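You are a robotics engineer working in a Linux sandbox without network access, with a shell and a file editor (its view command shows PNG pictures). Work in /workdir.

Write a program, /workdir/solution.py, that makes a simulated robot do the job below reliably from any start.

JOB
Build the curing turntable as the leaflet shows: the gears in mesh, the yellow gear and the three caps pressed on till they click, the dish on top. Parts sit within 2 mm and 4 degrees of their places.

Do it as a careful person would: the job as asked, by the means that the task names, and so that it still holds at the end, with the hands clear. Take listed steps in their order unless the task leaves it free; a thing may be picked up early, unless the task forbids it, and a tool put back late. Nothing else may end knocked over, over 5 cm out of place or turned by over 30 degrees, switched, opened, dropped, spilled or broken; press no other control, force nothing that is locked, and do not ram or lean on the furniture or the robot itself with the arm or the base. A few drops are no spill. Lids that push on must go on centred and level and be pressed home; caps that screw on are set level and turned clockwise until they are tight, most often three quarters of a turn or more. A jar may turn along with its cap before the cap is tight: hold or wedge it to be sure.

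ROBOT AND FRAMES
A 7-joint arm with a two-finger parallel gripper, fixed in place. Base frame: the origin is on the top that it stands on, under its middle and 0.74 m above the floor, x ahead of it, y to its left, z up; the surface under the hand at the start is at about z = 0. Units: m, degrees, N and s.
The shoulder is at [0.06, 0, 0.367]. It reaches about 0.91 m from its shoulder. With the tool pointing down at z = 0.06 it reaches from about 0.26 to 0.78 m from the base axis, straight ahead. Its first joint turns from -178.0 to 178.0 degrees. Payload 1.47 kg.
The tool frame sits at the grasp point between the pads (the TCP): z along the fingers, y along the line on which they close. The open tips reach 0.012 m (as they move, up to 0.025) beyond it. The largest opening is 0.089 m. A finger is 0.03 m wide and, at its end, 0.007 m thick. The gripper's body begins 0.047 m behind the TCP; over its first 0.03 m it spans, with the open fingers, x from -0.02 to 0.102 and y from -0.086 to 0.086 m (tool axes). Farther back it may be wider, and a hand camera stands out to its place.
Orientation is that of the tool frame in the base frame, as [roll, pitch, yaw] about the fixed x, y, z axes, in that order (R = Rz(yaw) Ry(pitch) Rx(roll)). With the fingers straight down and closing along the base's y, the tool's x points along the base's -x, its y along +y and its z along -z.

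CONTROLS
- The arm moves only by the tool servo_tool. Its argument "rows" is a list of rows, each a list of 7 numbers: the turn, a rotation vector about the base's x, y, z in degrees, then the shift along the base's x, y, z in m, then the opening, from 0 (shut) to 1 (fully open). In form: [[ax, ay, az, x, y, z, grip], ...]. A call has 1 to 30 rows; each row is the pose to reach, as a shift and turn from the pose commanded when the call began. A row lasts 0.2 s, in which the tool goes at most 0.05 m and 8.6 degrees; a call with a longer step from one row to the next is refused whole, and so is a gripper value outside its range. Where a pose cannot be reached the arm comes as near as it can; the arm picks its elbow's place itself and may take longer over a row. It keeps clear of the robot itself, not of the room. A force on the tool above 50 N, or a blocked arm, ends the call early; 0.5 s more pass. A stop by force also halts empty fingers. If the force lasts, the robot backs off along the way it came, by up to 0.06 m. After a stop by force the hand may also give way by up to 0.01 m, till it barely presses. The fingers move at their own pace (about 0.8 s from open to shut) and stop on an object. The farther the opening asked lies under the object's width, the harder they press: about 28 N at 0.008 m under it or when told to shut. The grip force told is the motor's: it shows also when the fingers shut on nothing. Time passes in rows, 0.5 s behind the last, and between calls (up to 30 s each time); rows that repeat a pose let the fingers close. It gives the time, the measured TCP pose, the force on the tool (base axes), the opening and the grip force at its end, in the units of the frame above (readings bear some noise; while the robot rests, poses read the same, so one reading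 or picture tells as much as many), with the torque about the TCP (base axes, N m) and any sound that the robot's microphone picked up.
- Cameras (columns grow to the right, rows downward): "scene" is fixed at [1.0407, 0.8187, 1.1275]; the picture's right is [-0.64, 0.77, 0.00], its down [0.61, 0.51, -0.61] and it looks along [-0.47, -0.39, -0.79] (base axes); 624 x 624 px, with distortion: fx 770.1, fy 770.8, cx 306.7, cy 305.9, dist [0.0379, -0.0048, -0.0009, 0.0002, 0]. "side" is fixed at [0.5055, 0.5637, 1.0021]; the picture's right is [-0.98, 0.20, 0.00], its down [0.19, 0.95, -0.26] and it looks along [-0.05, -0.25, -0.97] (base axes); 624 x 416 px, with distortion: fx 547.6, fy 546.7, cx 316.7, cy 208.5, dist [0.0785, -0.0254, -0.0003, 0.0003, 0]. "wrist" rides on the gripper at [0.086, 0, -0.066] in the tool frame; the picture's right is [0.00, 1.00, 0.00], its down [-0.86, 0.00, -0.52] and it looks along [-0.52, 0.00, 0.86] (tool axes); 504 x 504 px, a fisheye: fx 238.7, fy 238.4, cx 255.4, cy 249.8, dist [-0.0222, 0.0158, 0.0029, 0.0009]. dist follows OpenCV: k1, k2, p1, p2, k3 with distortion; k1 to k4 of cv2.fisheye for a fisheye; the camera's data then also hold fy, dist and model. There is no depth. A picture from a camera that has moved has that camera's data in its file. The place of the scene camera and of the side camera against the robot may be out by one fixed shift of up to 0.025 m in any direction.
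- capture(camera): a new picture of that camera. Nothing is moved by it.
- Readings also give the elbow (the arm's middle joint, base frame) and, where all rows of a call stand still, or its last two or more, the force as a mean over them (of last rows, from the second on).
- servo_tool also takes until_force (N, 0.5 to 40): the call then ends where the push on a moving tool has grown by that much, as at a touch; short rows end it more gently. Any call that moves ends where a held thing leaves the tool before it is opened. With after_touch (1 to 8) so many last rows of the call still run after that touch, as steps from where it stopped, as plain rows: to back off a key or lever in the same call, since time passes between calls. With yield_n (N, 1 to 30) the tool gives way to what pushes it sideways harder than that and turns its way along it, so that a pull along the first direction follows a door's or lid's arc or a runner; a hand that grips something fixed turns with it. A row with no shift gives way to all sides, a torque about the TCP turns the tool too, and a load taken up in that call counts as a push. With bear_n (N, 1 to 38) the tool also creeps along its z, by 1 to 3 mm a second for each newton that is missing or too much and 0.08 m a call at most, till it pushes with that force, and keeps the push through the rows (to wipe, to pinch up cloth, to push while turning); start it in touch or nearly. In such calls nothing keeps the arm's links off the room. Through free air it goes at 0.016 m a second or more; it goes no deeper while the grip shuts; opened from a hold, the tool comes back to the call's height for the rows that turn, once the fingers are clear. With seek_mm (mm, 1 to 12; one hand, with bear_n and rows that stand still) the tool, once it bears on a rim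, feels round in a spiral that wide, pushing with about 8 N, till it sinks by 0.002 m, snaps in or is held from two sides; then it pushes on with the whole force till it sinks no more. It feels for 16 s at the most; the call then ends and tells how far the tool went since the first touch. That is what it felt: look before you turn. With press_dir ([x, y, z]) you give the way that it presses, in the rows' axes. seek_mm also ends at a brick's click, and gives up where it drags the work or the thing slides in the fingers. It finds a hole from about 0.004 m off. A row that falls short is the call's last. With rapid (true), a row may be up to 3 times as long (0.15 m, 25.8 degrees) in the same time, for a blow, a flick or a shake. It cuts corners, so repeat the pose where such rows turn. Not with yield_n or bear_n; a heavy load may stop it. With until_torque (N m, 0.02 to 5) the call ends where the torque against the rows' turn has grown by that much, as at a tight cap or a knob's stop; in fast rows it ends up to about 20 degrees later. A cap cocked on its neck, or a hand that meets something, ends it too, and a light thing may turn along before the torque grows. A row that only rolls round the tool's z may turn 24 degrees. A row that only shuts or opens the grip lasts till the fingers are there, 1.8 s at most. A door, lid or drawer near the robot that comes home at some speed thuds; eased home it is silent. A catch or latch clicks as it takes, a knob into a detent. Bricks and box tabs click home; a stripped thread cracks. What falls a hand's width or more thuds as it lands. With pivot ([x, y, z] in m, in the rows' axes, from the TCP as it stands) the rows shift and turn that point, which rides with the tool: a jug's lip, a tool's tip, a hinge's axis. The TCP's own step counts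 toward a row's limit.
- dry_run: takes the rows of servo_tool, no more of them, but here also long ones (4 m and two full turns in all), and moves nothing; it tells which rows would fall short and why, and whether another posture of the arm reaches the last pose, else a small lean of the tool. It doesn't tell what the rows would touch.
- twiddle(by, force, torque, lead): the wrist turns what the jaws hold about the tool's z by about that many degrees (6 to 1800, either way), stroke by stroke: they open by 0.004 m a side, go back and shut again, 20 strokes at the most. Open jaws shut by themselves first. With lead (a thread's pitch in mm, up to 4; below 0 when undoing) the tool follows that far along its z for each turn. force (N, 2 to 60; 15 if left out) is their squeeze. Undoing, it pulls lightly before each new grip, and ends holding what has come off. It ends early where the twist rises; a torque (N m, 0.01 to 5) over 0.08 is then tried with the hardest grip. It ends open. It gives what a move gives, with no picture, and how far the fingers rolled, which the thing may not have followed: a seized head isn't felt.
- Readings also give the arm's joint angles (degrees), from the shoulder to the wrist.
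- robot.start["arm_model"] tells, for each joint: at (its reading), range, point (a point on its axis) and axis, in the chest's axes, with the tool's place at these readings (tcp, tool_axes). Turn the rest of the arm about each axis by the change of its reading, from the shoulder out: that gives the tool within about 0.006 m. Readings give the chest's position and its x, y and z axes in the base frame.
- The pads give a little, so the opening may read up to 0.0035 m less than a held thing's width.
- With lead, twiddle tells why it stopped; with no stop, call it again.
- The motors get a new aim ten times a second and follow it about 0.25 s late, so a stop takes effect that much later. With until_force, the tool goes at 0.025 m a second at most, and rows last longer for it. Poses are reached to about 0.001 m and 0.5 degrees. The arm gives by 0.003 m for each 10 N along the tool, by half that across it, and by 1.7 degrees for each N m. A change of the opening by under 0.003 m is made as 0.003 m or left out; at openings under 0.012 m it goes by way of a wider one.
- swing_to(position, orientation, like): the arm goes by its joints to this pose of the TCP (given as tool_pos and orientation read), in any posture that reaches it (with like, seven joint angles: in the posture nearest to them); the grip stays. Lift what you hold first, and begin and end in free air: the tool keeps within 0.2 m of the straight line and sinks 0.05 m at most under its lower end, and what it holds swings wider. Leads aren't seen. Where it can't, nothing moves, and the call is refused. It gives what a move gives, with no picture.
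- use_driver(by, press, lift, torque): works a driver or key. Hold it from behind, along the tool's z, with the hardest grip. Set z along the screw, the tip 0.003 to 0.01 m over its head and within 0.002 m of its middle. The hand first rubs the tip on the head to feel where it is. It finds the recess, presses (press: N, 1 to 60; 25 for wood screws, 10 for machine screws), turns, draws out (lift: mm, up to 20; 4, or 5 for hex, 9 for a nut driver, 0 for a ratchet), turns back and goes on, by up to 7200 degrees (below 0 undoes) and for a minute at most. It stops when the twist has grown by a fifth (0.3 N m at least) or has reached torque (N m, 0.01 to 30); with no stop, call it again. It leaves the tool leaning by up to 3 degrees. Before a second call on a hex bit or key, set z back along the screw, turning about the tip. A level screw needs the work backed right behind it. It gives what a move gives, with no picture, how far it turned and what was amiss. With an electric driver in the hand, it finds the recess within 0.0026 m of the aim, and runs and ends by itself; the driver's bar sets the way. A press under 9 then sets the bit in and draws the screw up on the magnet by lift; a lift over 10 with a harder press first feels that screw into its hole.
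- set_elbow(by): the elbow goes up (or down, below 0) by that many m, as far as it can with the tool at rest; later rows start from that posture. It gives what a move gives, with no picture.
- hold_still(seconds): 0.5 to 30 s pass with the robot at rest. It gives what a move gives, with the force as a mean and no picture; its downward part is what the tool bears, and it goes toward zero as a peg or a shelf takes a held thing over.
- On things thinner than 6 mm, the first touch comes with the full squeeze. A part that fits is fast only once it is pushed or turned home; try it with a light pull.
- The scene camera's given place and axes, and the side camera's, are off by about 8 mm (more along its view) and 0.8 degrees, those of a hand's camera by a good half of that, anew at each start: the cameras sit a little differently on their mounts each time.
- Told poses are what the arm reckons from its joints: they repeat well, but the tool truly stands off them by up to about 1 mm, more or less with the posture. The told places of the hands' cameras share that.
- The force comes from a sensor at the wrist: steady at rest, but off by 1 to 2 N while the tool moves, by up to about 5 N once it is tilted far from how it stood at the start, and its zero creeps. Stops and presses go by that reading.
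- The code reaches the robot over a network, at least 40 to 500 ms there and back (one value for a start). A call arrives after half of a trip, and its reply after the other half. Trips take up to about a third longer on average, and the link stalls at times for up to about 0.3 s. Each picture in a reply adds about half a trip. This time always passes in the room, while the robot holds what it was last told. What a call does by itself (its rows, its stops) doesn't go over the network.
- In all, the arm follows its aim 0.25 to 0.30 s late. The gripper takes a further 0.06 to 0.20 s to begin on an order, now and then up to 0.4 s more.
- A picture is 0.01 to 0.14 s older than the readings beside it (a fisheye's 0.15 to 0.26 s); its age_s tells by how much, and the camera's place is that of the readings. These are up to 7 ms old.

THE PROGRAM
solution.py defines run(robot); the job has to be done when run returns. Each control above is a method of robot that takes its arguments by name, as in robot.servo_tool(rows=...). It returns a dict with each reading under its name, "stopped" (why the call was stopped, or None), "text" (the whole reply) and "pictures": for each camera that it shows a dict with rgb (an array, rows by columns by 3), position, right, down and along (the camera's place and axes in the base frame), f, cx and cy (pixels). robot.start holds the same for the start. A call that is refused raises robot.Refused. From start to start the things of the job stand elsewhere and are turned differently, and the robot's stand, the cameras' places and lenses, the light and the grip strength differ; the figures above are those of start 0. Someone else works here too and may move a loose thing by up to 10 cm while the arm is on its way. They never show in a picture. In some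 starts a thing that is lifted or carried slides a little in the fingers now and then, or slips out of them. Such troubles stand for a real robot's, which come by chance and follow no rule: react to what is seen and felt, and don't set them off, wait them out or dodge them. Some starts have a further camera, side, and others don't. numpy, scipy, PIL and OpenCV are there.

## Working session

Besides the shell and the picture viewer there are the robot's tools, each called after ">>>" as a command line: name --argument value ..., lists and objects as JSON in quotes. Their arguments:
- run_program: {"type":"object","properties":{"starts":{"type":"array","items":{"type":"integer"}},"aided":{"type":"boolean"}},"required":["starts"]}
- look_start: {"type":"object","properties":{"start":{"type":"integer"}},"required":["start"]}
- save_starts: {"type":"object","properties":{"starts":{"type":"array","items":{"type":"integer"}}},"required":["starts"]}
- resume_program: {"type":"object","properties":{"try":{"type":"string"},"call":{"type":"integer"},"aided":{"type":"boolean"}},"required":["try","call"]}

Start 0 reads:
clock: 0.0
tool_pos: [0.3601, 0.2931, 0.2865]
orientation: [179.9, 0.0, 180.0]
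contact_force: [0.0, 0.0, 0.0]
wrist_torque: [0.0, 0.0, 0.0]
width: 0.0887
gripper_force: 0.0
joint angles: [38.7, -6.8, 5.4, 131.5, 0.9, 55.2, -136.3]
elbow: [0.07, 0.015, 0.6641]
chest position: [-0.0001, 0.0, 0.3669]
chest axes: [[1.0, 0.0004, 0.0], [-0.0004, 1.0, 0.0], [0.0, 0.0, 1.0]]
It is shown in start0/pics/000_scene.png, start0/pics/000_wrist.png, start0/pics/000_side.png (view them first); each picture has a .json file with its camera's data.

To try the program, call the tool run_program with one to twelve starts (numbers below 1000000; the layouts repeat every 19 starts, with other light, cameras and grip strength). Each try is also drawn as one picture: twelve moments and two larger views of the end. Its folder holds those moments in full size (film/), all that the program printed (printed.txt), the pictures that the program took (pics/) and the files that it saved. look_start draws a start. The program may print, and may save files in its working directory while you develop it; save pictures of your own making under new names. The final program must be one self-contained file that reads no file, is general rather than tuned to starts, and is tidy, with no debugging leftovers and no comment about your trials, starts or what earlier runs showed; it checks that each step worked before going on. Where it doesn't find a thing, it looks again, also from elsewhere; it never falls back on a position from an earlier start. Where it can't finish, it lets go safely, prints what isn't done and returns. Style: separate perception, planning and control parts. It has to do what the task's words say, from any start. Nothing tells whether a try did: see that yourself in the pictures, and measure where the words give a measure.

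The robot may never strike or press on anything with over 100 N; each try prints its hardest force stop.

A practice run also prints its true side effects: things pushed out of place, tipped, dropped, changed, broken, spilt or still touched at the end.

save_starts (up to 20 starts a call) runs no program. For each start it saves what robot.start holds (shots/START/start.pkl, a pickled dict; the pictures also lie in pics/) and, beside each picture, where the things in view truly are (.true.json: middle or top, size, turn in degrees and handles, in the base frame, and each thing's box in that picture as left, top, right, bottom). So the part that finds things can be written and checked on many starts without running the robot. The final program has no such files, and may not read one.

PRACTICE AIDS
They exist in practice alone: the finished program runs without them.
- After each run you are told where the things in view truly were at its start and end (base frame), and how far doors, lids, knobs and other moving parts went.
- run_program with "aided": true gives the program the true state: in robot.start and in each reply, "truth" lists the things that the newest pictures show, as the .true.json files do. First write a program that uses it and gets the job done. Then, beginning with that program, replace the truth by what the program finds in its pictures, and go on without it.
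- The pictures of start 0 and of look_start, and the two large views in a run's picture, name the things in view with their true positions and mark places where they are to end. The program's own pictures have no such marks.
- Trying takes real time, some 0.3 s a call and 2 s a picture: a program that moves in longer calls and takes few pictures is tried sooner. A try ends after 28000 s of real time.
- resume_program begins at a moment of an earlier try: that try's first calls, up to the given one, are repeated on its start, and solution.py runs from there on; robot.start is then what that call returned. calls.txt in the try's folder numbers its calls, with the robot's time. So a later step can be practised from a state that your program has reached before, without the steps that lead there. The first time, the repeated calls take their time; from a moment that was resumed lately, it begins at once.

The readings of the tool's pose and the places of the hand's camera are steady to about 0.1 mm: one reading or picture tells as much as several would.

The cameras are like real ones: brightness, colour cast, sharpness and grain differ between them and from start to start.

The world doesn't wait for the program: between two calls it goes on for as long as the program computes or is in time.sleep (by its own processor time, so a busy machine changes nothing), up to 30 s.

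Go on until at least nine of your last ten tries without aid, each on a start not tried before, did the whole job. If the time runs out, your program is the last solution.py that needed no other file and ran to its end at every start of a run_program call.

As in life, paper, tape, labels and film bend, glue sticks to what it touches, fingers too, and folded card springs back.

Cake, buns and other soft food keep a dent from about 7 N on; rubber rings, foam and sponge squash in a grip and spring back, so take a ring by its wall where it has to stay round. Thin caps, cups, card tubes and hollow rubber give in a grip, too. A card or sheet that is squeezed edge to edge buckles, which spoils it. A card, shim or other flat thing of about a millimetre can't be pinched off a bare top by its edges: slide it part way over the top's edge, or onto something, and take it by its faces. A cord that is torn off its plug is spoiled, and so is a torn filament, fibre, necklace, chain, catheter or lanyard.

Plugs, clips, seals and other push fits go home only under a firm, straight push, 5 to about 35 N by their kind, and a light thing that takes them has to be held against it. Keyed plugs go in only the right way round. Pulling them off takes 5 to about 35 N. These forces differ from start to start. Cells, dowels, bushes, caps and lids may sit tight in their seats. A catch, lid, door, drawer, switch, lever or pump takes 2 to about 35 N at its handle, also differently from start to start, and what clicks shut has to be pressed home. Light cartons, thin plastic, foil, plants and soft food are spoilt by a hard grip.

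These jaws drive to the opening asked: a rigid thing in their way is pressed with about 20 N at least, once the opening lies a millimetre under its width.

```bash
cd /workdir; ls -laR . | head -50; cat start0/pics/*.json; nproc; free -g; python -V
```

```text
.:
total 16
drwxr-xr-x  4 agent agent 4096 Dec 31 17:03 .
drwxr-xr-x 22 root  root  4096 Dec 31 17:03 ..
drwxr-xr-x  2 agent agent 4096 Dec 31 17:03 pics
drwxr-xr-x  3 agent agent 4096 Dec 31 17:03 start0

./pics:
total 8
drwxr-xr-x 2 agent agent 4096 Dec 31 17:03 .
drwxr-xr-x 4 agent agent 4096 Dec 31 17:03 ..

./start0:
total 12
drwxr-xr-x 3 agent agent 4096 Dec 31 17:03 .
drwxr-xr-x 4 agent agent 4096 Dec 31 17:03 ..
drwxr-xr-x 2 agent agent 4096 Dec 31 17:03 pics

./start0/pics:
total 1296
drwxr-xr-x 2 agent agent   4096 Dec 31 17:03 .
drwxr-xr-x 3 agent agent   4096 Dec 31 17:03 ..
-rw-r--r-- 1 agent agent    275 Jan  1  1970 000_scene.json
-rw-r--r-- 1 agent agent 607377 Jan  1  1970 000_scene.png
-rw-r--r-- 1 agent agent    277 Jan  1  1970 000_side.json
-rw-r--r-- 1 agent agent 363548 Jan  1  1970 000_side.png
-rw-r--r-- 1 agent agent    264 Jan  1  1970 000_wrist.json
-rw-r--r-- 1 agent agent 328794 Jan  1  1970 000_wrist.png
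{"position": [1.0407, 0.8187, 1.1275], "right": [-0.6368, 0.771, 0.0], "down": [0.6123, 0.5057, -0.6078], "along": [-0.4686, -0.387, -0.7941], "f": 770.1, "cx": 306.7, "cy": 305.9, "fy": 770.8, "dist": [0.0379, -0.0048, -0.0009, 0.0002, 0], "model": "radial", "age_s": 0.106}{"position": [0.5055, 0.5637, 1.0021], "right": [-0.9805, 0.1964, 0.0], "down": [0.1898, 0.9476, -0.2571], "along": [-0.0505, -0.2521, -0.9664], "f": 547.6, "cx": 316.7, "cy": 208.5, "fy": 546.7, "dist": [0.0785, -0.0254, -0.0003, 0.0003, 0], "model": "radial", "age_s": 0.104}{"position": [0.273, 0.2936, 0.3523], "right": [0.0, 1.0, 0.001], "down": [0.855, -0.0005, 0.5186], "along": [0.5186, 0.0009, -0.855], "f": 238.7, "cx": 255.4, "cy": 249.8, "fy": 238.4, "dist": [-0.0222, 0.0158, 0.0029, 0.0009], "model": "fisheye", "age_s": 0.226}2
               total        used        free      shared  buff/cache   available
Mem:               3           0           3           0           0           3
Swap:              0           0           0
Python 3.13.15
```

View /workdir/start0/pics/000_scene.png

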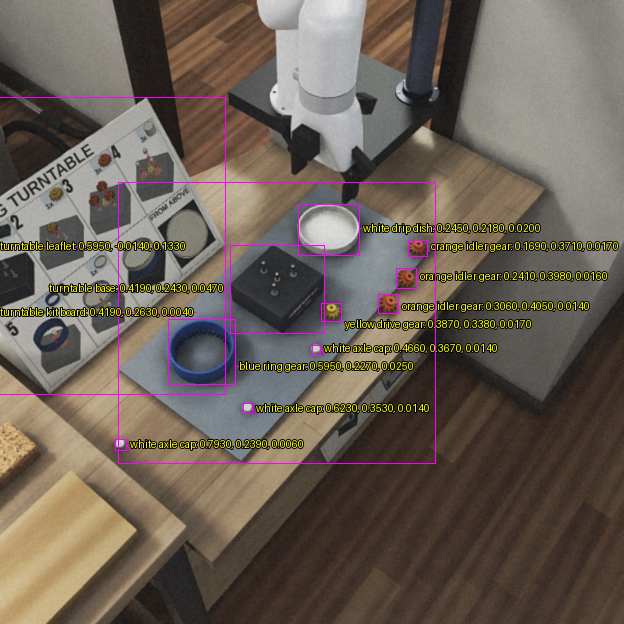

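View /workdir/start0/pics/000_wrist.png

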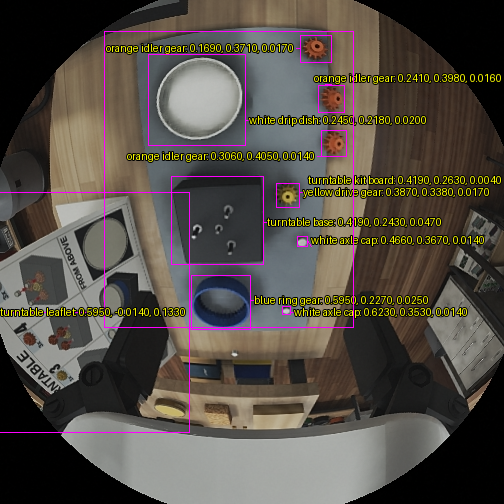

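View /workdir/start0/pics/000_side.png

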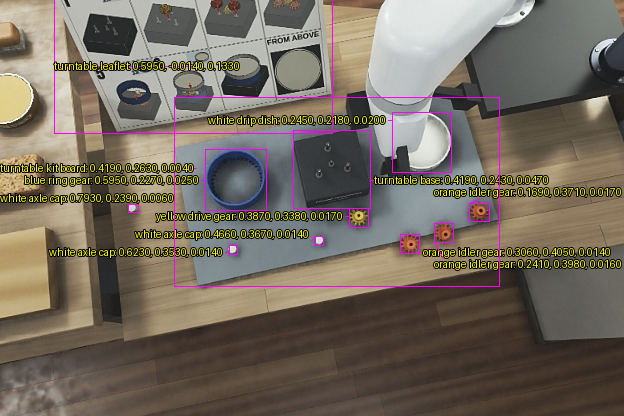

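>>> save_starts --starts '[0,1,2,3,4,5,6,7,8,9,10,11,12,13,14,15,16,17,18]'

```text
shots/0: start.pkl, pics/000_scene.true.json, pics/000_wrist.true.json, pics/000_side.true.json
shots/1: start.pkl, pics/000_scene.true.json, pics/000_wrist.true.json, pics/000_side.true.json
shots/2: start.pkl, pics/000_scene.true.json, pics/000_wrist.true.json, pics/000_side.true.json
shots/3: start.pkl, pics/000_scene.true.json, pics/000_wrist.true.json, pics/000_side.true.json
shots/4: start.pkl, pics/000_scene.true.json, pics/000_wrist.true.json, pics/000_side.true.json
shots/5: start.pkl, pics/000_scene.true.json, pics/000_wrist.true.json, pics/000_side.true.json
shots/6: start.pkl, pics/000_scene.true.json, pics/000_wrist.true.json, pics/000_side.true.json
shots/7: start.pkl, pics/000_scene.true.json, pics/000_wrist.true.json, pics/000_side.true.json
shots/8: start.pkl, pics/000_scene.true.json, pics/000_wrist.true.json, pics/000_side.true.json
shots/9: start.pkl, pics/000_scene.true.json, pics/000_wrist.true.json, pics/000_side.true.json
shots/10: start.pkl, pics/000_scene.true.json, pics/000_wrist.true.json, pics/000_side.true.json
shots/11: start.pkl, pics/000_scene.true.json, pics/000_wrist.true.json, pics/000_side.true.json
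shots/12: start.pkl, pics/000_scene.true.json, pics/000_wrist.true.json, pics/000_side.true.json
shots/13: start.pkl, pics/000_scene.true.json, pics/000_wrist.true.json, pics/000_side.true.json
shots/14: start.pkl, pics/000_scene.true.json, pics/000_wrist.true.json, pics/000_side.true.json
shots/15: start.pkl, pics/000_scene.true.json, pics/000_wrist.true.json, pics/000_side.true.json
shots/16: start.pkl, pics/000_scene.true.json, pics/000_wrist.true.json, pics/000_side.true.json
shots/17: start.pkl, pics/000_scene.true.json, pics/000_wrist.true.json, pics/000_side.true.json
shots/18: start.pkl, pics/000_scene.true.json, pics/000_wrist.true.json, pics/000_side.true.json
```

```bash
cd /workdir; ls shots/0 shots/0/pics; cat shots/0/pics/000_scene.true.json; echo; python -c "
import pickle
s=pickle.load(open('shots/0/start.pkl','rb'))
for k,v in s.items():
    if k=='pictures':
        for c,p in v.items(): print(c,{a:(b if a!='rgb' else b.shape) for a,b in p.items()})
    else: print(k,':',v)
"; pip list 2>/dev/null
```

```text
shots/0:
pics
start.pkl

shots/0/pics:
000_scene.json
000_scene.png
000_scene.true.json
000_side.json
000_side.png
000_side.true.json
000_wrist.json
000_wrist.png
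000_wrist.true.json
{"time_s": 0.0, "things": [{"name": "turntable base", "centre": [0.419, 0.243, 0.047], "size": [0.118, 0.118, 0.077], "yaw": -179.0, "tilt": 0, "foot_top_z": [0.008, 0.085], "box": [230, 245, 324, 333]}, {"name": "orange idler gear", "centre": [0.306, 0.405, 0.014], "size": [0.034, 0.034, 0.018], "yaw": -19.0, "tilt": 20, "foot_top_z": [-0.002, 0.03], "box": [378, 294, 398, 313]}, {"name": "orange idler gear", "centre": [0.241, 0.398, 0.016], "size": [0.034, 0.034, 0.018], "yaw": 70.0, "tilt": 29, "foot_top_z": [-0.002, 0.034], "box": [396, 268, 416, 288]}, {"name": "orange idler gear", "centre": [0.169, 0.371, 0.017], "size": [0.034, 0.034, 0.018], "yaw": -31.0, "tilt": 0, "foot_top_z": [0.008, 0.026], "box": [408, 240, 427, 256]}, {"name": "blue ring gear", "centre": [0.595, 0.227, 0.025], "size": [0.108, 0.108, 0.033], "yaw": -179.0, "tilt": 0, "foot_top_z": [0.008, 0.041], "box": [168, 319, 235, 384]}, {"name": "white drip dish", "centre": [0.245, 0.218, 0.02], "size": [0.114, 0.114, 0.023], "yaw": -179.0, "tilt": 0, "foot_top_z": [0.008, 0.031], "box": [298, 204, 359, 255]}, {"name": "yellow drive gear", "centre": [0.387, 0.338, 0.017], "size": [0.034, 0.034, 0.018], "yaw": 56.0, "tilt": 0, "foot_top_z": [0.008, 0.026], "box": [321, 303, 341, 321]}, {"name": "white axle cap", "centre": [0.466, 0.367, 0.014], "size": [0.014, 0.014, 0.011], "yaw": 128.0, "tilt": 0, "foot_top_z": [0.008, 0.019], "box": [312, 345, 320, 355]}, {"name": "white axle cap", "centre": [0.623, 0.353, 0.014], "size": [0.014, 0.014, 0.011], "yaw": -179.0, "tilt": 0, "foot_top_z": [0.008, 0.019], "box": [243, 403, 252, 413]}, {"name": "white axle cap", "centre": [0.793, 0.239, 0.006], "size": [0.014, 0.014, 0.011], "yaw": -137.0, "tilt": 0, "foot_top_z": [0.0, 0.011], "box": [115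, 439, 126, 450]}, {"name": "turntable kit board", "centre": [0.419, 0.263, 0.004], "size": [0.56, 0.27, 0.008], "yaw": -179.0, "tilt": 0, "foot_top_z": [0.0, 0.008], "box": [118, 182, 435, 463]}, {"name": "turntable leaflet", "centre": [0.595, -0.014, 0.133], "size": [0.42, 0.193, 0.265], "yaw": -180.0, "tilt": 0, "foot_top_z": [0.0, 0.265], "box": [-15, 97, 225, 394]}]}
stopped : None
text : clock: 0.0
tool_pos: [0.3601, 0.2931, 0.2865]
orientation: [179.9, 0.0, 180.0]
contact_force: [0.0, 0.0, 0.0]
wrist_torque: [0.0, 0.0, 0.0]
width: 0.0887
gripper_force: 0.0
joint angles: [38.7, -6.8, 5.4, 131.5, 0.9, 55.2, -136.3]
elbow: [0.07, 0.015, 0.6641]
chest position: [-0.0001, 0.0, 0.3669]
chest axes: [[1.0, 0.0004, 0.0], [-0.0004, 1.0, 0.0], [0.0, 0.0, 1.0]]
clock : 0.0
tool_pos : [0.3601, 0.2931, 0.2865]
orientation : [179.9, 0.0, 180.0]
contact_force : [0.0, 0.0, 0.0]
wrist_torque : [0.0, 0.0, 0.0]
width : 0.0887
gripper_force : 0.0
joint angles : [38.7, -6.8, 5.4, 131.5, 0.9, 55.2, -136.3]
elbow : [0.07, 0.015, 0.6641]
chest position : [-0.0001, 0.0, 0.3669]
chest axes : [[1.0, 0.0004, 0.0], [-0.0004, 1.0, 0.0], [0.0, 0.0, 1.0]]
scene {'position': array([1.0407, 0.8187, 1.1275]), 'right': array([-0.6368,  0.771 ,  0.    ]), 'down': array([ 0.6123,  0.5057, -0.6078]), 'along': array([-0.4686, -0.387 , -0.7941]), 'f': 770.1, 'cx': 306.7, 'cy': 305.9, 'fy': 770.8, 'dist': array([ 0.0379, -0.0048, -0.0009,  0.0002,  0.    ]), 'model': 'radial', 'age_s': 0.106, 'rgb': (624, 624, 3)}
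wrist {'position': array([0.273 , 0.2936, 0.3523]), 'right': array([0.   , 1.   , 0.001]), 'down': array([ 8.550e-01, -5.000e-04,  5.186e-01]), 'along': array([ 0.5186,  0.0009, -0.855 ]), 'f': 238.7, 'cx': 255.4, 'cy': 249.8, 'fy': 238.4, 'dist': array([-0.0222,  0.0158,  0.0029,  0.0009]), 'model': 'fisheye', 'age_s': 0.226, 'rgb': (504, 504, 3)}
side {'position': array([0.5055, 0.5637, 1.0021]), 'right': array([-0.9805,  0.1964,  0.    ]), 'down': array([ 0.1898,  0.9476, -0.2571]), 'along': array([-0.0505, -0.2521, -0.9664]), 'f': 547.6, 'cx': 316.7, 'cy': 208.5, 'fy': 546.7, 'dist': array([ 0.0785, -0.0254, -0.0003,  0.0003,  0.    ]), 'model': 'radial', 'age_s': 0.104, 'rgb': (416, 624, 3)}
arm_model : {'at': [38.74, -6.83, 5.4, 131.47, 0.85, 55.25, -136.33], 'range': [[-175.0, 175.0], [-116.0, 118.0], [-175.0, 175.0], [-3.0, 181.0], [-175.0, 175.0], [-95.0, 178.0], [-175.0, 175.0]], 'point': [[0.06, 0.0, 0.0], [0.06, 0.0, 0.0], [0.0328, -0.0218, 0.291], [0.0702, 0.0145, 0.2972], [0.3052, 0.2402, 0.1661], [0.3052, 0.2402, 0.1661], [0.3602, 0.2928, 0.0692]], 'axis': [[0.0, 0.0, 1.0], [-0.6258, 0.78, 0.0], [-0.0928, -0.0744, 0.9929], [-0.6959, 0.7181, -0.0112], [0.595, 0.5678, -0.5689], [-0.6898, 0.724, 0.0011], [0.0003, 0.0018, -1.0]], 'slides': [False, False, False, False, False, False, False], 'tcp': [0.3603, 0.293, -0.0806], 'tool_axes': [[-1.0, 0.0011, -0.0003], [0.001, 1.0, 0.0018], [0.0003, 0.0018, -1.0]]}
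```

```bash
cd /workdir; cat > mont.py <<'E'
import cv2,numpy as np,sys
def mont(files,out,cols,size=None):
    ims=[cv2.imread(f) if isinstance(f,str) else f for f in files]
    if size is None: size=(max(i.shape[1] for i in ims),max(i.shape[0] for i in ims))
    o=[]
    for i in ims:
        s=min(size[0]/i.shape[1],size[1]/i.shape[0])
        j=cv2.resize(i,None,fx=s,fy=s,interpolation=cv2.INTER_AREA if s<1 else cv2.INTER_CUBIC)
        c=np.zeros((size[1],size[0],3),np.uint8); h=min(size[1],j.shape[0]);w=min(size[0],j.shape[1]); c[:h,:w]=j[:h,:w]; o.append(c)
    while len(o)%cols: o.append(o[0]*0)
    cv2.imwrite(out,np.vstack([np.hstack(o[i:i+cols]) for i in range(0,len(o),cols)]))
E
python -c "
from mont import *
mont([f'shots/{i}/pics/000_scene.png' for i in range(1,10)],'m1.png',3,(520,520))
mont([f'shots/{i}/pics/000_wrist.png' for i in range(1,10)],'m2.png',3)
"
python - <<'E'
import json,pickle
for i in range(19):
    s=pickle.load(open(f'/workdir/shots/{i}/start.pkl','rb'))
    print(i,s['tool_pos'],s['orientation'],list(s['pictures']),s['pictures']['scene']['position'],s['pictures']['wrist']['rgb'].shape,s['pictures']['wrist']['f'])
    t=json.load(open(f'/workdir/shots/{i}/pics/000_scene.true.json'))['things']
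    print('   ',' '.join(f"{x['name'].split()[-2][:3]}{x['name'].split()[-1][:2]}({x['centre'][0]:.2f},{x['centre'][1]:.2f},{x['centre'][2]:.3f}{',T%d'%x['tilt'] if x['tilt'] else ''})" for x in t))
E
```

```text
0 [0.3601, 0.2931, 0.2865] [179.9, 0.0, 180.0] ['scene', 'wrist', 'side'] [1.0407 0.8187 1.1275] (504, 504, 3) 238.7
    turba(0.42,0.24,0.047) idlge(0.31,0.41,0.014,T20) idlge(0.24,0.40,0.016,T29) idlge(0.17,0.37,0.017) ringe(0.59,0.23,0.025) dridi(0.24,0.22,0.020) drige(0.39,0.34,0.017) axlca(0.47,0.37,0.014) axlca(0.62,0.35,0.014) axlca(0.79,0.24,0.006) kitbo(0.42,0.26,0.004) turle(0.59,-0.01,0.133)
1 [0.3207, -0.1915, 0.2907] [179.9, 0.0, -180.0] ['scene', 'wrist', 'side'] [ 0.5339 -1.1359  0.6221] (504, 504, 3) 238.7
    turba(0.24,-0.40,0.047) idlge(0.39,-0.33,0.017) idlge(0.36,-0.26,0.017) idlge(0.40,-0.20,0.017) ringe(0.21,-0.57,0.025) dridi(0.23,-0.23,0.020) drige(0.34,-0.47,0.017) axlca(0.39,-0.46,0.014) axlca(0.34,-0.61,0.014) axlca(0.33,-0.66,0.014) kitbo(0.26,-0.40,0.004)
2 [0.3217, -0.3066, 0.3259] [-180.0, 0.0, 180.0] ['scene', 'wrist', 'side'] [ 0.7495 -0.773   0.8635] (504, 504, 3) 238.7
    turba(0.22,-0.43,0.047) idlge(0.38,-0.29,0.017) idlge(0.41,-0.09,0.009) idlge(0.40,-0.19,0.017) ringe(0.23,-0.58,0.025) dridi(0.23,-0.23,0.020) drige(0.39,-0.40,0.017) axlca(0.33,-0.42,0.014) axlca(0.38,-0.48,0.014) axlca(0.35,-0.66,0.014) kitbo(0.27,-0.41,0.004)
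3 [-0.1173, -0.4487, 0.287] [180.0, 0.0, -180.0] ['scene', 'wrist', 'side'] [ 0.879  -1.2087  0.7894] (504, 504, 3) 238.7
    turba(0.25,-0.41,0.047) idlge(0.39,-0.34,0.016,T29) idlge(0.30,-0.26,0.017) idlge(0.42,-0.14,0.009) ringe(0.21,-0.59,0.025) dridi(0.21,-0.24,0.020) drige(0.34,-0.52,0.017) axlca(0.40,-0.48,0.007,T90) axlca(0.34,-0.62,0.014) axlca(0.15,-0.66,0.014) turle(-0.01,-0.58,0.133)
4 [0.4234, 0.3247, 0.3709] [-180.0, 0.0, -180.0] ['scene', 'wrist', 'side'] [-0.1542  0.883   0.6231] (504, 504, 3) 238.7
    turba(0.32,0.23,0.047) idlge(0.29,0.40,0.015,T23) idlge(0.22,0.39,0.017) idlge(0.08,0.32,0.017) ringe(0.53,0.22,0.025) dridi(0.17,0.22,0.020) drige(0.36,0.37,0.017) axlca(0.41,0.33,0.014) axlca(0.43,0.39,0.014) axlca(0.71,0.28,0.006) kitbo(0.35,0.26,0.004)
5 [0.0743, -0.385, 0.3507] [-180.0, 0.1, 179.9] ['scene', 'wrist', 'side'] [ 0.5634 -0.9314  0.693 ] (504, 504, 3) 238.7
    turba(0.25,-0.33,0.047) idlge(0.40,-0.23,0.017) idlge(0.28,-0.04,0.017) idlge(0.37,-0.12,0.017) ringe(0.24,-0.48,0.025) dridi(0.22,-0.14,0.020) drige(0.35,-0.35,0.017) axlca(0.34,-0.30,0.014) axlca(0.40,-0.33,0.014) axlca(0.41,-0.67,0.006) turle(0.01,-0.45,0.133) kitbo(0.27,-0.31,0.004)
6 [0.0841, 0.3721, 0.3164] [180.0, 0.0, -179.9] ['scene', 'wrist', 'side'] [0.7749 0.7341 0.9061] (504, 504, 3) 238.7
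    turba(0.41,0.30,0.047) idlge(0.31,0.36,0.017) idlge(0.21,0.40,0.017) idlge(0.15,0.40,0.017) ringe(0.59,0.22,0.025) dridi(0.24,0.23,0.020) drige(0.49,0.41,0.015,T24) axlca(0.58,0.35,0.014) axlca(0.62,0.35,0.014) axlca(0.75,0.40,0.006)
7 [0.4038, -0.2263, 0.358] [180.0, 0.0, -180.0] ['scene', 'wrist', 'side'] [ 1.0087 -1.1141  0.9339] (504, 504, 3) 238.7
    turba(0.23,-0.43,0.047) idlge(0.38,-0.30,0.017) idlge(0.38,-0.09,0.009) idlge(0.42,-0.21,0.013,T14) ringe(0.23,-0.58,0.025) dridi(0.23,-0.23,0.020) drige(0.36,-0.36,0.017) axlca(0.35,-0.46,0.014) axlca(0.35,-0.40,0.014) axlca(0.35,-0.66,0.014) kitbo(0.27,-0.41,0.004)
8 [0.3223, 0.3727, 0.2689] [-180.0, 0.0, -179.9] ['scene', 'wrist', 'side'] [-0.3081  0.8247  0.4896] (504, 504, 3) 238.7
    turba(0.37,0.24,0.047) idlge(0.29,0.36,0.017) idlge(0.04,0.39,0.009) idlge(0.13,0.41,0.015,T22) ringe(0.54,0.22,0.025) dridi(0.19,0.22,0.020) drige(0.38,0.40,0.016,T26) axlca(0.35,0.34,0.014) axlca(0.46,0.37,0.014) axlca(0.69,0.30,0.006) kitbo(0.37,0.26,0.004)
9 [0.4584, -0.0619, 0.3393] [180.0, 0.1, -180.0] ['scene', 'wrist', 'side'] [ 1.1094 -0.1826  0.6758] (504, 504, 3) 238.7
    turba(0.34,-0.03,0.047) idlge(0.41,0.12,0.017) idlge(0.25,0.34,0.009) idlge(0.32,0.17,0.017) ringe(0.47,-0.14,0.025) dridi(0.22,0.10,0.020) drige(0.48,0.10,0.014,T20) axlca(0.55,-0.05,0.014) axlca(0.43,0.07,0.014) axlca(0.69,-0.14,0.006) kitbo(0.38,0.01,0.004) turle(0.30,-0.29,0.133)
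10 [0.4873, 0.2183, 0.2796] [-180.0, 0.0, 180.0] ['scene', 'wrist', 'side'] [ 1.0302 -0.1399  0.7795] (504, 504, 3) 238.7
    turba(0.37,-0.03,0.047) idlge(0.41,0.18,0.015,T22) idlge(0.21,0.29,0.009) idlge(0.25,0.34,0.009) ringe(0.47,-0.14,0.025) dridi(0.22,0.10,0.020) drige(0.48,0.10,0.016,T27) axlca(0.42,0.06,0.014) axlca(0.58,-0.08,0.014) axlca(0.69,-0.21,0.006) kitbo(0.38,0.01,0.004)
11 [0.3466, -0.3069, 0.3082] [-180.0, 0.0, 180.0] ['scene', 'wrist', 'side'] [ 0.5862 -0.9232  0.8427] (504, 504, 3) 238.7
    turba(0.25,-0.42,0.047) idlge(0.39,-0.34,0.017) idlge(0.39,-0.25,0.017) idlge(0.39,-0.18,0.017) ringe(0.21,-0.57,0.025) dridi(0.23,-0.22,0.020) drige(0.38,-0.48,0.017) axlca(0.34,-0.56,0.014) axlca(0.38,-0.43,0.014) axlca(0.27,-0.77,0.006) kitbo(0.26,-0.40,0.004)
12 [0.2424, -0.4651, 0.2882] [180.0, 0.0, -180.0] ['scene', 'wrist', 'side'] [ 0.707  -0.7204  0.8032] (504, 504, 3) 238.7
    turba(0.25,-0.31,0.047) idlge(0.39,-0.23,0.017) idlge(0.32,0.00,0.009) idlge(0.35,-0.13,0.017) ringe(0.23,-0.48,0.025) dridi(0.23,-0.14,0.020) drige(0.34,-0.37,0.017) axlca(0.38,-0.28,0.014) axlca(0.35,-0.52,0.014) axlca(0.35,-0.56,0.014) turle(0.01,-0.43,0.133) kitbo(0.27,-0.31,0.004) sanbl(0.19,-0.85,0.125)
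13 [0.4356, -0.1581, 0.3363] [180.0, 0.0, 180.0] ['scene', 'wrist', 'side'] [ 0.4753 -0.8033  0.8537] (504, 504, 3) 238.7
    turba(0.30,-0.32,0.047) idlge(0.37,-0.22,0.017) idlge(0.39,0.03,0.009) idlge(0.39,-0.16,0.017) ringe(0.23,-0.48,0.025) dridi(0.23,-0.14,0.020) drige(0.39,-0.35,0.017) axlca(0.35,-0.47,0.014) axlca(0.40,-0.31,0.014) axlca(0.35,-0.56,0.014) kitbo(0.27,-0.31,0.004)
14 [0.1577, -0.4154, 0.3515] [180.0, 0.0, -180.0] ['scene', 'wrist', 'side'] [0.865  0.1403 0.5867] (504, 504, 3) 238.7
    turba(0.23,-0.42,0.047) idlge(0.39,-0.29,0.017) idlge(0.37,-0.13,0.017) idlge(0.31,-0.14,0.017) ringe(0.23,-0.58,0.025) dridi(0.23,-0.23,0.020) drige(0.38,-0.42,0.017) axlca(0.35,-0.57,0.014) axlca(0.39,-0.36,0.014) axlca(0.42,-0.65,0.006) turle(0.02,-0.52,0.133) kitbo(0.27,-0.41,0.004)
15 [0.4415, -0.1385, 0.3333] [-180.0, 0.0, -180.0] ['scene', 'wrist', 'side'] [ 0.8205 -1.0817  1.0682] (504, 504, 3) 238.7
    turba(0.23,-0.37,0.047) idlge(0.37,-0.29,0.017) idlge(0.38,-0.23,0.017) idlge(0.40,-0.12,0.014,T21) ringe(0.22,-0.57,0.025) dridi(0.25,-0.22,0.020) drige(0.35,-0.44,0.017) axlca(0.40,-0.39,0.014) axlca(0.34,-0.61,0.014) axlca(0.25,-0.77,0.006)
16 [0.0045, -0.3839, 0.3079] [-180.0, 0.0, -180.0] ['scene', 'wrist', 'side'] [ 0.5415 -0.9952  0.6267] (504, 504, 3) 238.7
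    turba(0.29,-0.30,0.047) idlge(0.36,-0.21,0.017) idlge(0.30,-0.01,0.009) idlge(0.42,-0.02,0.009) ringe(0.23,-0.49,0.025) dridi(0.23,-0.14,0.020) drige(0.41,-0.38,0.014,T19) axlca(0.36,-0.48,0.014) axlca(0.36,-0.52,0.014) axlca(0.32,-0.65,0.006) turle(0.02,-0.49,0.133) kitbo(0.27,-0.32,0.004)
17 [0.468, -0.0339, 0.3418] [179.9, 0.0, 179.8] ['scene', 'wrist', 'side'] [ 0.7054 -1.2193  0.8746] (504, 504, 3) 238.7
    turba(0.32,-0.31,0.047) idlge(0.36,-0.20,0.017) idlge(0.28,-0.03,0.017) idlge(0.40,0.01,0.009) ringe(0.23,-0.48,0.025) dridi(0.23,-0.14,0.020) drige(0.35,-0.42,0.017) axlca(0.35,-0.47,0.014) axlca(0.35,-0.52,0.014) axlca(0.34,-0.65,0.006)
18 [0.4486, 0.1133, 0.3001] [-180.0, 0.0, 180.0] ['scene', 'wrist', 'side'] [ 0.9732 -0.0633  0.8856] (504, 504, 3) 238.7
    turba(0.35,-0.02,0.047) idlge(0.41,0.12,0.017) idlge(0.25,0.34,0.009) idlge(0.31,0.15,0.017) ringe(0.46,-0.16,0.025) dridi(0.21,0.09,0.020) drige(0.46,0.05,0.017) axlca(0.54,-0.06,0.014) axlca(0.57,-0.09,0.014) axlca(0.60,-0.12,0.014) kitbo(0.37,-0.00,0.004)
```

View /workdir/m1.png

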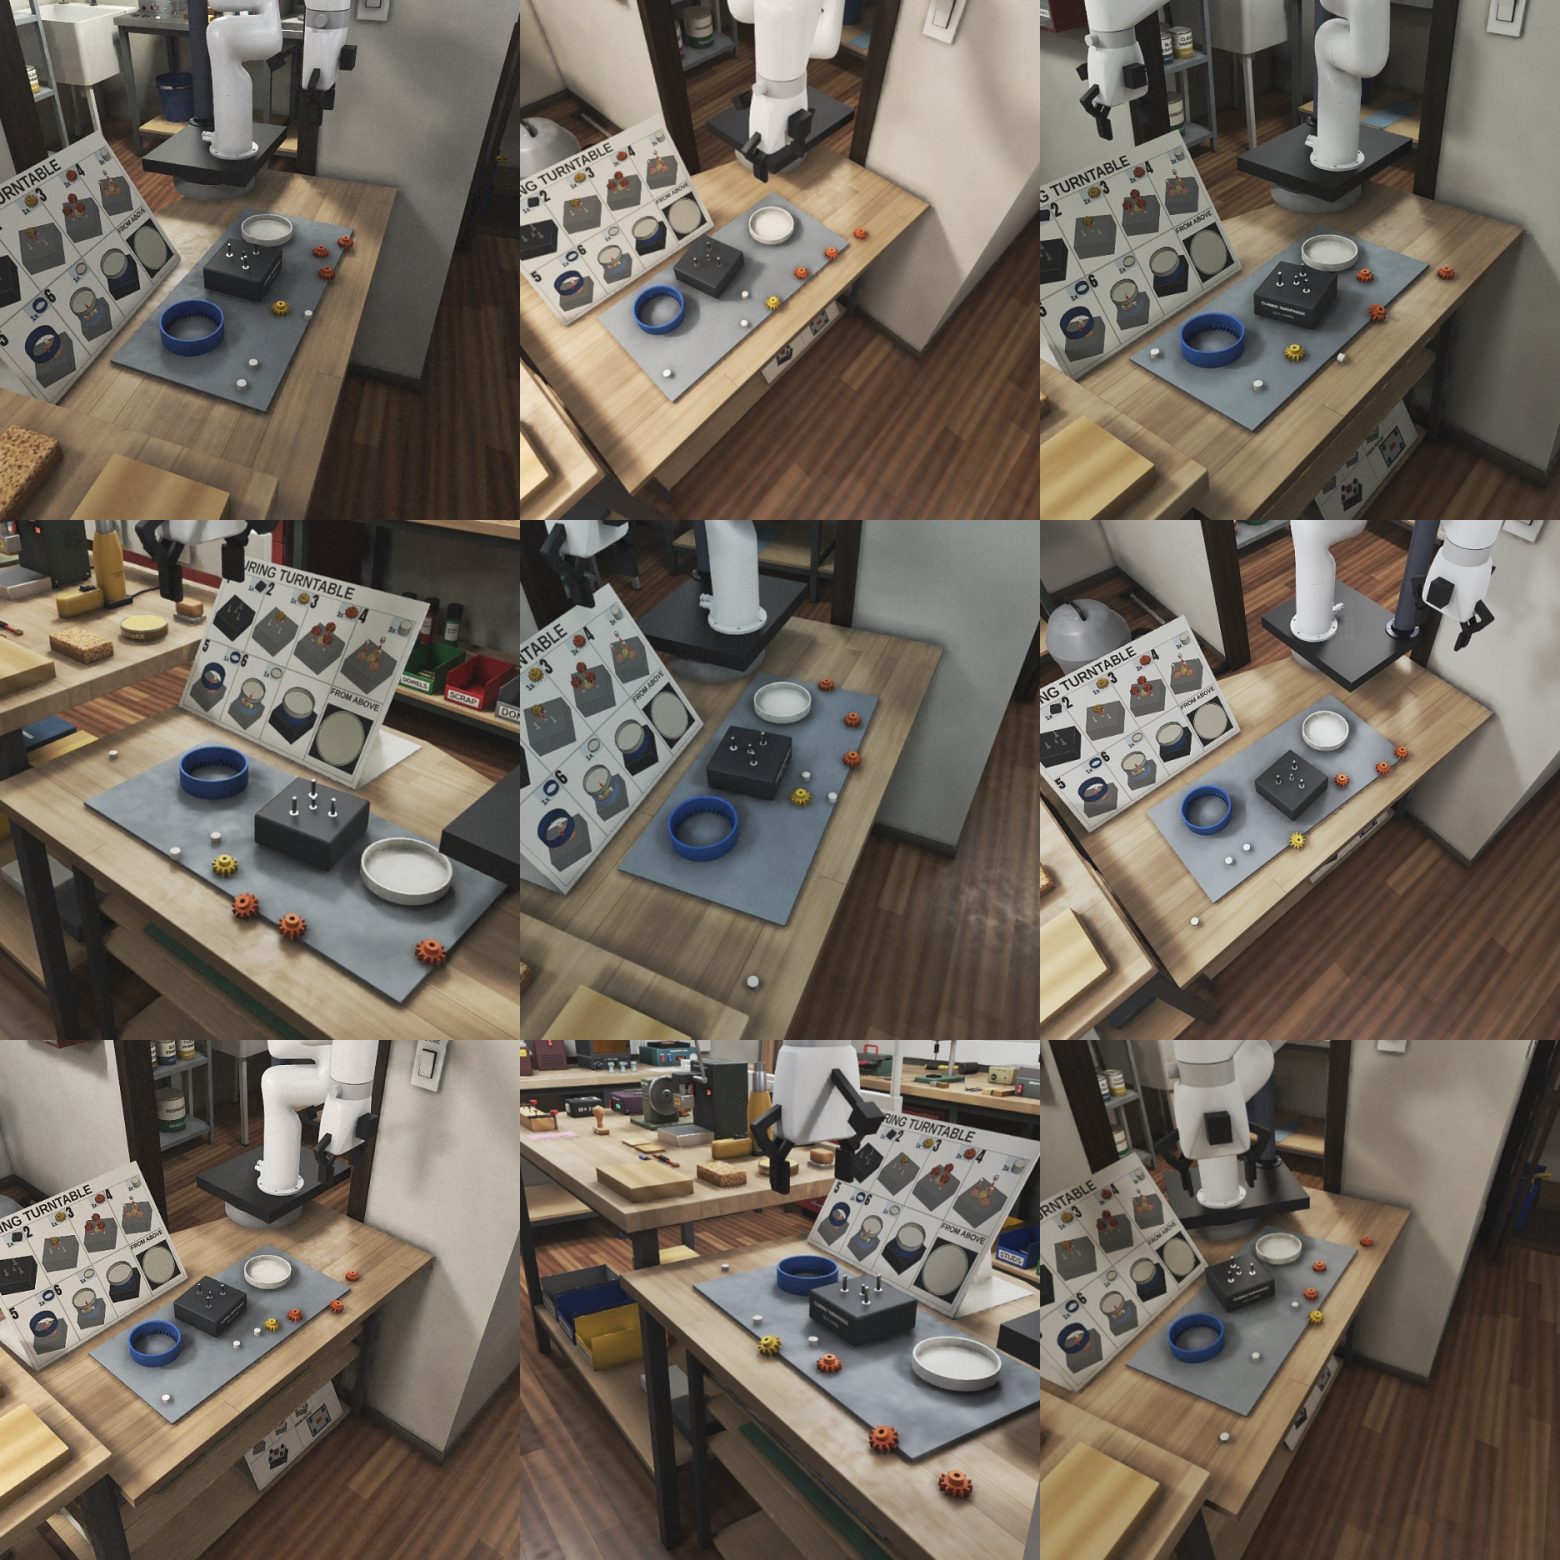

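```bash
cd /workdir; cat > explib.py <<'E'
import numpy as np, json, pickle
from scipy.spatial.transform import Rotation as Rot
CAM_P=np.array([0.086,0,-0.066])
def down(yaw):
    return Rot.from_euler('z',yaw,degrees=True)*Rot.from_euler('xyz',[180,0,180],degrees=True)
class Arm:
    def __init__(s,robot):
        s.r=robot; s.last=robot.start
        s.p=np.array(s.last['tool_pos']); s.R=Rot.from_euler('xyz',s.last['orientation'],degrees=True); s.g=1.0
    def go(s,p=None,R=None,g=None,step=0.04,**kw):
        p=s.p if p is None else np.array(p,float); R=s.R if R is None else R; g=s.g if g is None else g
        d=p-s.p; rv=(R*s.R.inv()).as_rotvec(degrees=True)
        n=int(max(1,np.ceil(np.linalg.norm(d)/step),np.ceil(np.linalg.norm(rv)/8)))
        k=0
        while k<n:
            m=min(28,n-k)
            rows=[list(rv*(i+1)/n)+list(d*(i+1)/n)+[g] for i in range(m)]
            s.last=s.r.servo_tool(rows=[[float(x) for x in r] for r in rows],**kw); k+=m
        s.p=p; s.R=R; s.g=g
        if s.last['stopped']: print('STOP',s.last['text'])
        return s.last
    def cam_at(s,c,target,up):
        a=np.array(target,float)-c; a/=np.linalg.norm(a)
        dn=-np.array(up,float); dn-=a*(a@dn); dn/=np.linalg.norm(dn); r=np.cross(dn,a)
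        Ct=np.array([[0,1,0],[-0.855,0,-0.5186],[-0.5186,0,0.855]]).T
        R=Rot.from_matrix(np.array([r,dn,a]).T@Ct.T)
        return s.go(np.array(c)-R.apply(CAM_P),R)
E
cat explib.py > solution.py; cat >> solution.py <<'E'
def run(robot):
    a=Arm(robot)
    print(robot.start.get('truth'))
    r=a.go([0.45,0.2,0.36],down(-90))
    print(r['text'],r.keys(),list(r['pictures']))
    for x in (0.48,0.56,0.64):
        r=a.go([x,0.16,0.30],down(-90))
        r=a.cam_at(np.array([x,0.17,0.33]),[x+0.02,-0.02,0.13],[0,0,1])
        r=robot.capture(camera='wrist'); print(r['text'])
    a.go([0.5,0.25,0.3],down(0))
    for t in ([0.419,0.243,0.11],[0.595,0.227,0.06],[0.387,0.338,0.04],[0.466,0.367,0.035],[0.306,0.405,0.045],[0.245,0.218,0.06]):
        a.go([a.p[0],a.p[1],0.15]); a.go([t[0],t[1],0.15]); a.go(t)
        robot.capture(camera='wrist')
    a.go([a.p[0],a.p[1],0.2])
E
```

```text
(no output)
```

>>> run_program --starts '[0]' --aided true

```text
start 0: the program ran to its end; ended at 64 s after 36 calls; force stops 1, the hardest at 59 N; side effects: none; picture: runs/002_start0/film.png
truly, at the start (base frame, m): turntable base middle [0.419, 0.243, 0.047], turned -179.0 degrees; orange idler gear middle [0.306, 0.405, 0.014], turned -19.0 degrees; orange idler gear middle [0.241, 0.398, 0.016], turned 70.0 degrees; orange idler gear middle [0.169, 0.371, 0.017], turned -31.0 degrees; blue ring gear middle [0.595, 0.227, 0.025], turned -179.0 degrees; white drip dish middle [0.245, 0.218, 0.02], turned -179.0 degrees; yellow drive gear middle [0.387, 0.338, 0.017], turned 56.0 degrees; white axle cap middle [0.466, 0.367, 0.014], turned 128.0 degrees; white axle cap middle [0.623, 0.353, 0.014], turned -179.0 degrees; white axle cap middle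 [0.793, 0.239, 0.006], turned -137.0 degrees; turntable kit board middle [0.419, 0.263, 0.004], turned -179.0 degrees; turntable leaflet middle [0.595, -0.014, 0.133], turned -180.0 degrees
truly, at the end (base frame, m): turntable base middle [0.42, 0.243, 0.047], turned -179.0 degrees; orange idler gear middle [0.306, 0.405, 0.014], turned -19.0 degrees; orange idler gear middle [0.242, 0.398, 0.016], turned 71.0 degrees; orange idler gear middle [0.169, 0.371, 0.017], turned -31.0 degrees; blue ring gear middle [0.595, 0.227, 0.025], turned -179.0 degrees; white drip dish middle [0.245, 0.218, 0.02], turned -179.0 degrees; yellow drive gear middle [0.387, 0.338, 0.017], turned 56.0 degrees; white axle cap middle [0.466, 0.367, 0.014], turned 128.0 degrees; white axle cap middle [0.623, 0.353, 0.014], turned -179.0 degrees; white axle cap middle [0.793, 0.239, 0.006], turned -137.0 degrees; turntable kit board middle [0.419, 0.263, 0.004], turned -179.0 degrees; turntable leaflet middle [0.595, -0.014, 0.133], turned -180.0 degrees
.026]}, {'name': 'blue ring gear', 'centre': [0.595, 0.227, 0.025], 'size': [0.108, 0.108, 0.033], 'yaw': -179.0, 'tilt': 0, 'foot_top_z': [0.008, 0.041]}, {'name': 'white drip dish', 'centre': [0.245, 0.218, 0.02], 'size': [0.114, 0.114, 0.023], 'yaw': -179.0, 'tilt': 0, 'foot_top_z': [0.008, 0.031]}, {'name': 'yellow drive gear', 'centre': [0.387, 0.338, 0.017], 'size': [0.034, 0.034, 0.018], 'yaw': 56.0, 'tilt': 0, 'foot_top_z': [0.008, 0.026]}, {'name': 'white axle cap', 'centre': [0.466, 0.367, 0.014], 'size': [0.014, 0.014, 0.011], 'yaw': 128.0, 'tilt': 0, 'foot_top_z': [0.008, 0.019]}, {'name': 'white axle cap', 'centre': [0.623, 0.353, 0.014], 'size': [0.014, 0.014, 0.011], 'yaw': -179.0, 'tilt': 0, 'foot_top_z': [0.008, 0.019]},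 {'name': 'white axle cap', 'centre': [0.793, 0.239, 0.006], 'size': [0.014, 0.014, 0.011], 'yaw': -137.0, 'tilt': 0, 'foot_top_z': [0.0, 0.011]}, {'name': 'turntable kit board', 'centre': [0.419, 0.263, 0.004], 'size': [0.56, 0.27, 0.008], 'yaw': -179.0, 'tilt': 0, 'foot_top_z': [0.0, 0.008]}, {'name': 'turntable leaflet', 'centre': [0.595, -0.014, 0.133], 'size': [0.42, 0.193, 0.265], 'yaw': -180.0, 'tilt': 0, 'foot_top_z': [0.0, 0.265]}]
clock: 3.1
tool_pos: [0.4505, 0.2, 0.36]
orientation: [179.9, -0.2, 90.0]
contact_force: [0.0, 0.0, 0.1]
wrist_torque: [0.0, 0.0, 0.0]
width: 0.0887
gripper_force: 0.0
joint angles: [25.2, -7.2, 1.8, 119.4, 0.4, 67.6, -63.2]
elbow: [0.0732, 0.008, 0.6639]
joints allow a turn about the tool's z of: [240.0, -110.0]
chest position: [-0.0001, 0.0, 0.3669]
chest axes: [[1.0, 0.0, 0.0], [0.0, 1.0, 0.0], [0.0, 0.0, 1.0]] dict_keys(['stopped', 'text', 'clock', 'tool_pos', 'orientation', 'contact_force', 'wrist_torque', 'width', 'gripper_force', 'joint angles', 'elbow', "joints allow a turn about the tool's z of", 'chest position', 'chest axes', 'truth', 'pictures']) []
taken
taken
taken
STOP clock: 49.9
tool_pos: [0.4011, 0.328, 0.0689]
orientation: [-178.2, 0.1, 179.1]
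contact_force: [-1.7, 0.2, 3.4]
wrist_torque: [-0.17, 0.12, -0.09]
width: 0.09
gripper_force: 1.3
joint angles: [115.5, 90.4, -82.6, 119.2, 92.1, 83.5, 177.2]
elbow: [-0.019, 0.287, 0.3579]
joints allow a turn about the tool's z of: [0.0, -350.0]
chest position: [-0.0001, 0.0, 0.3669]
chest axes: [[1.0, 0.0, 0.0], [0.0, 1.0, 0.0], [0.0, 0.0, 1.0]]
stops so far: 1, the hardest at 59 N
stopped in row 3: the force on the tool passed its limit at 59 N (the readings are from after the stop); the commanded pose is now the measured one
```

```bash
cd /workdir; ls runs/002_start0 runs/002_start0/pics; cut -c1-150 runs/002_start0/calls.txt | head -8; python -c "
from mont import *
import glob
f=sorted(glob.glob('runs/002_start0/pics/*wrist.png'));print(f)
mont(f[-9:-6],'m1.png',2,(900,900))
mont(f[-6:],'m2.png',3)
"
```

```text
runs/002_start0:
calls.txt
film
film.png
pics
printed.txt
solution.py

runs/002_start0/pics:
000_scene.json
000_scene.png
000_side.json
000_side.png
000_wrist.json
000_wrist.png
005_wrist.json
005_wrist.png
010_wrist.json
010_wrist.png
015_wrist.json
015_wrist.png
021_wrist.json
021_wrist.png
026_wrist.json
026_wrist.png
031_wrist.json
031_wrist.png
035_wrist.json
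035_wrist.png
040_wrist.json
040_wrist.png
045_wrist.json
045_wrist.png
1 3.1 s servo_tool
2 4.2 s servo_tool
3 9.4 s servo_tool
4 9.6 s capture
5 15.0 s servo_tool
6 20.2 s servo_tool
7 20.3 s capture
8 25.6 s servo_tool
['runs/002_start0/pics/000_wrist.png', 'runs/002_start0/pics/005_wrist.png', 'runs/002_start0/pics/010_wrist.png', 'runs/002_start0/pics/015_wrist.png', 'runs/002_start0/pics/021_wrist.png', 'runs/002_start0/pics/026_wrist.png', 'runs/002_start0/pics/031_wrist.png', 'runs/002_start0/pics/035_wrist.png', 'runs/002_start0/pics/040_wrist.png', 'runs/002_start0/pics/045_wrist.png']
```

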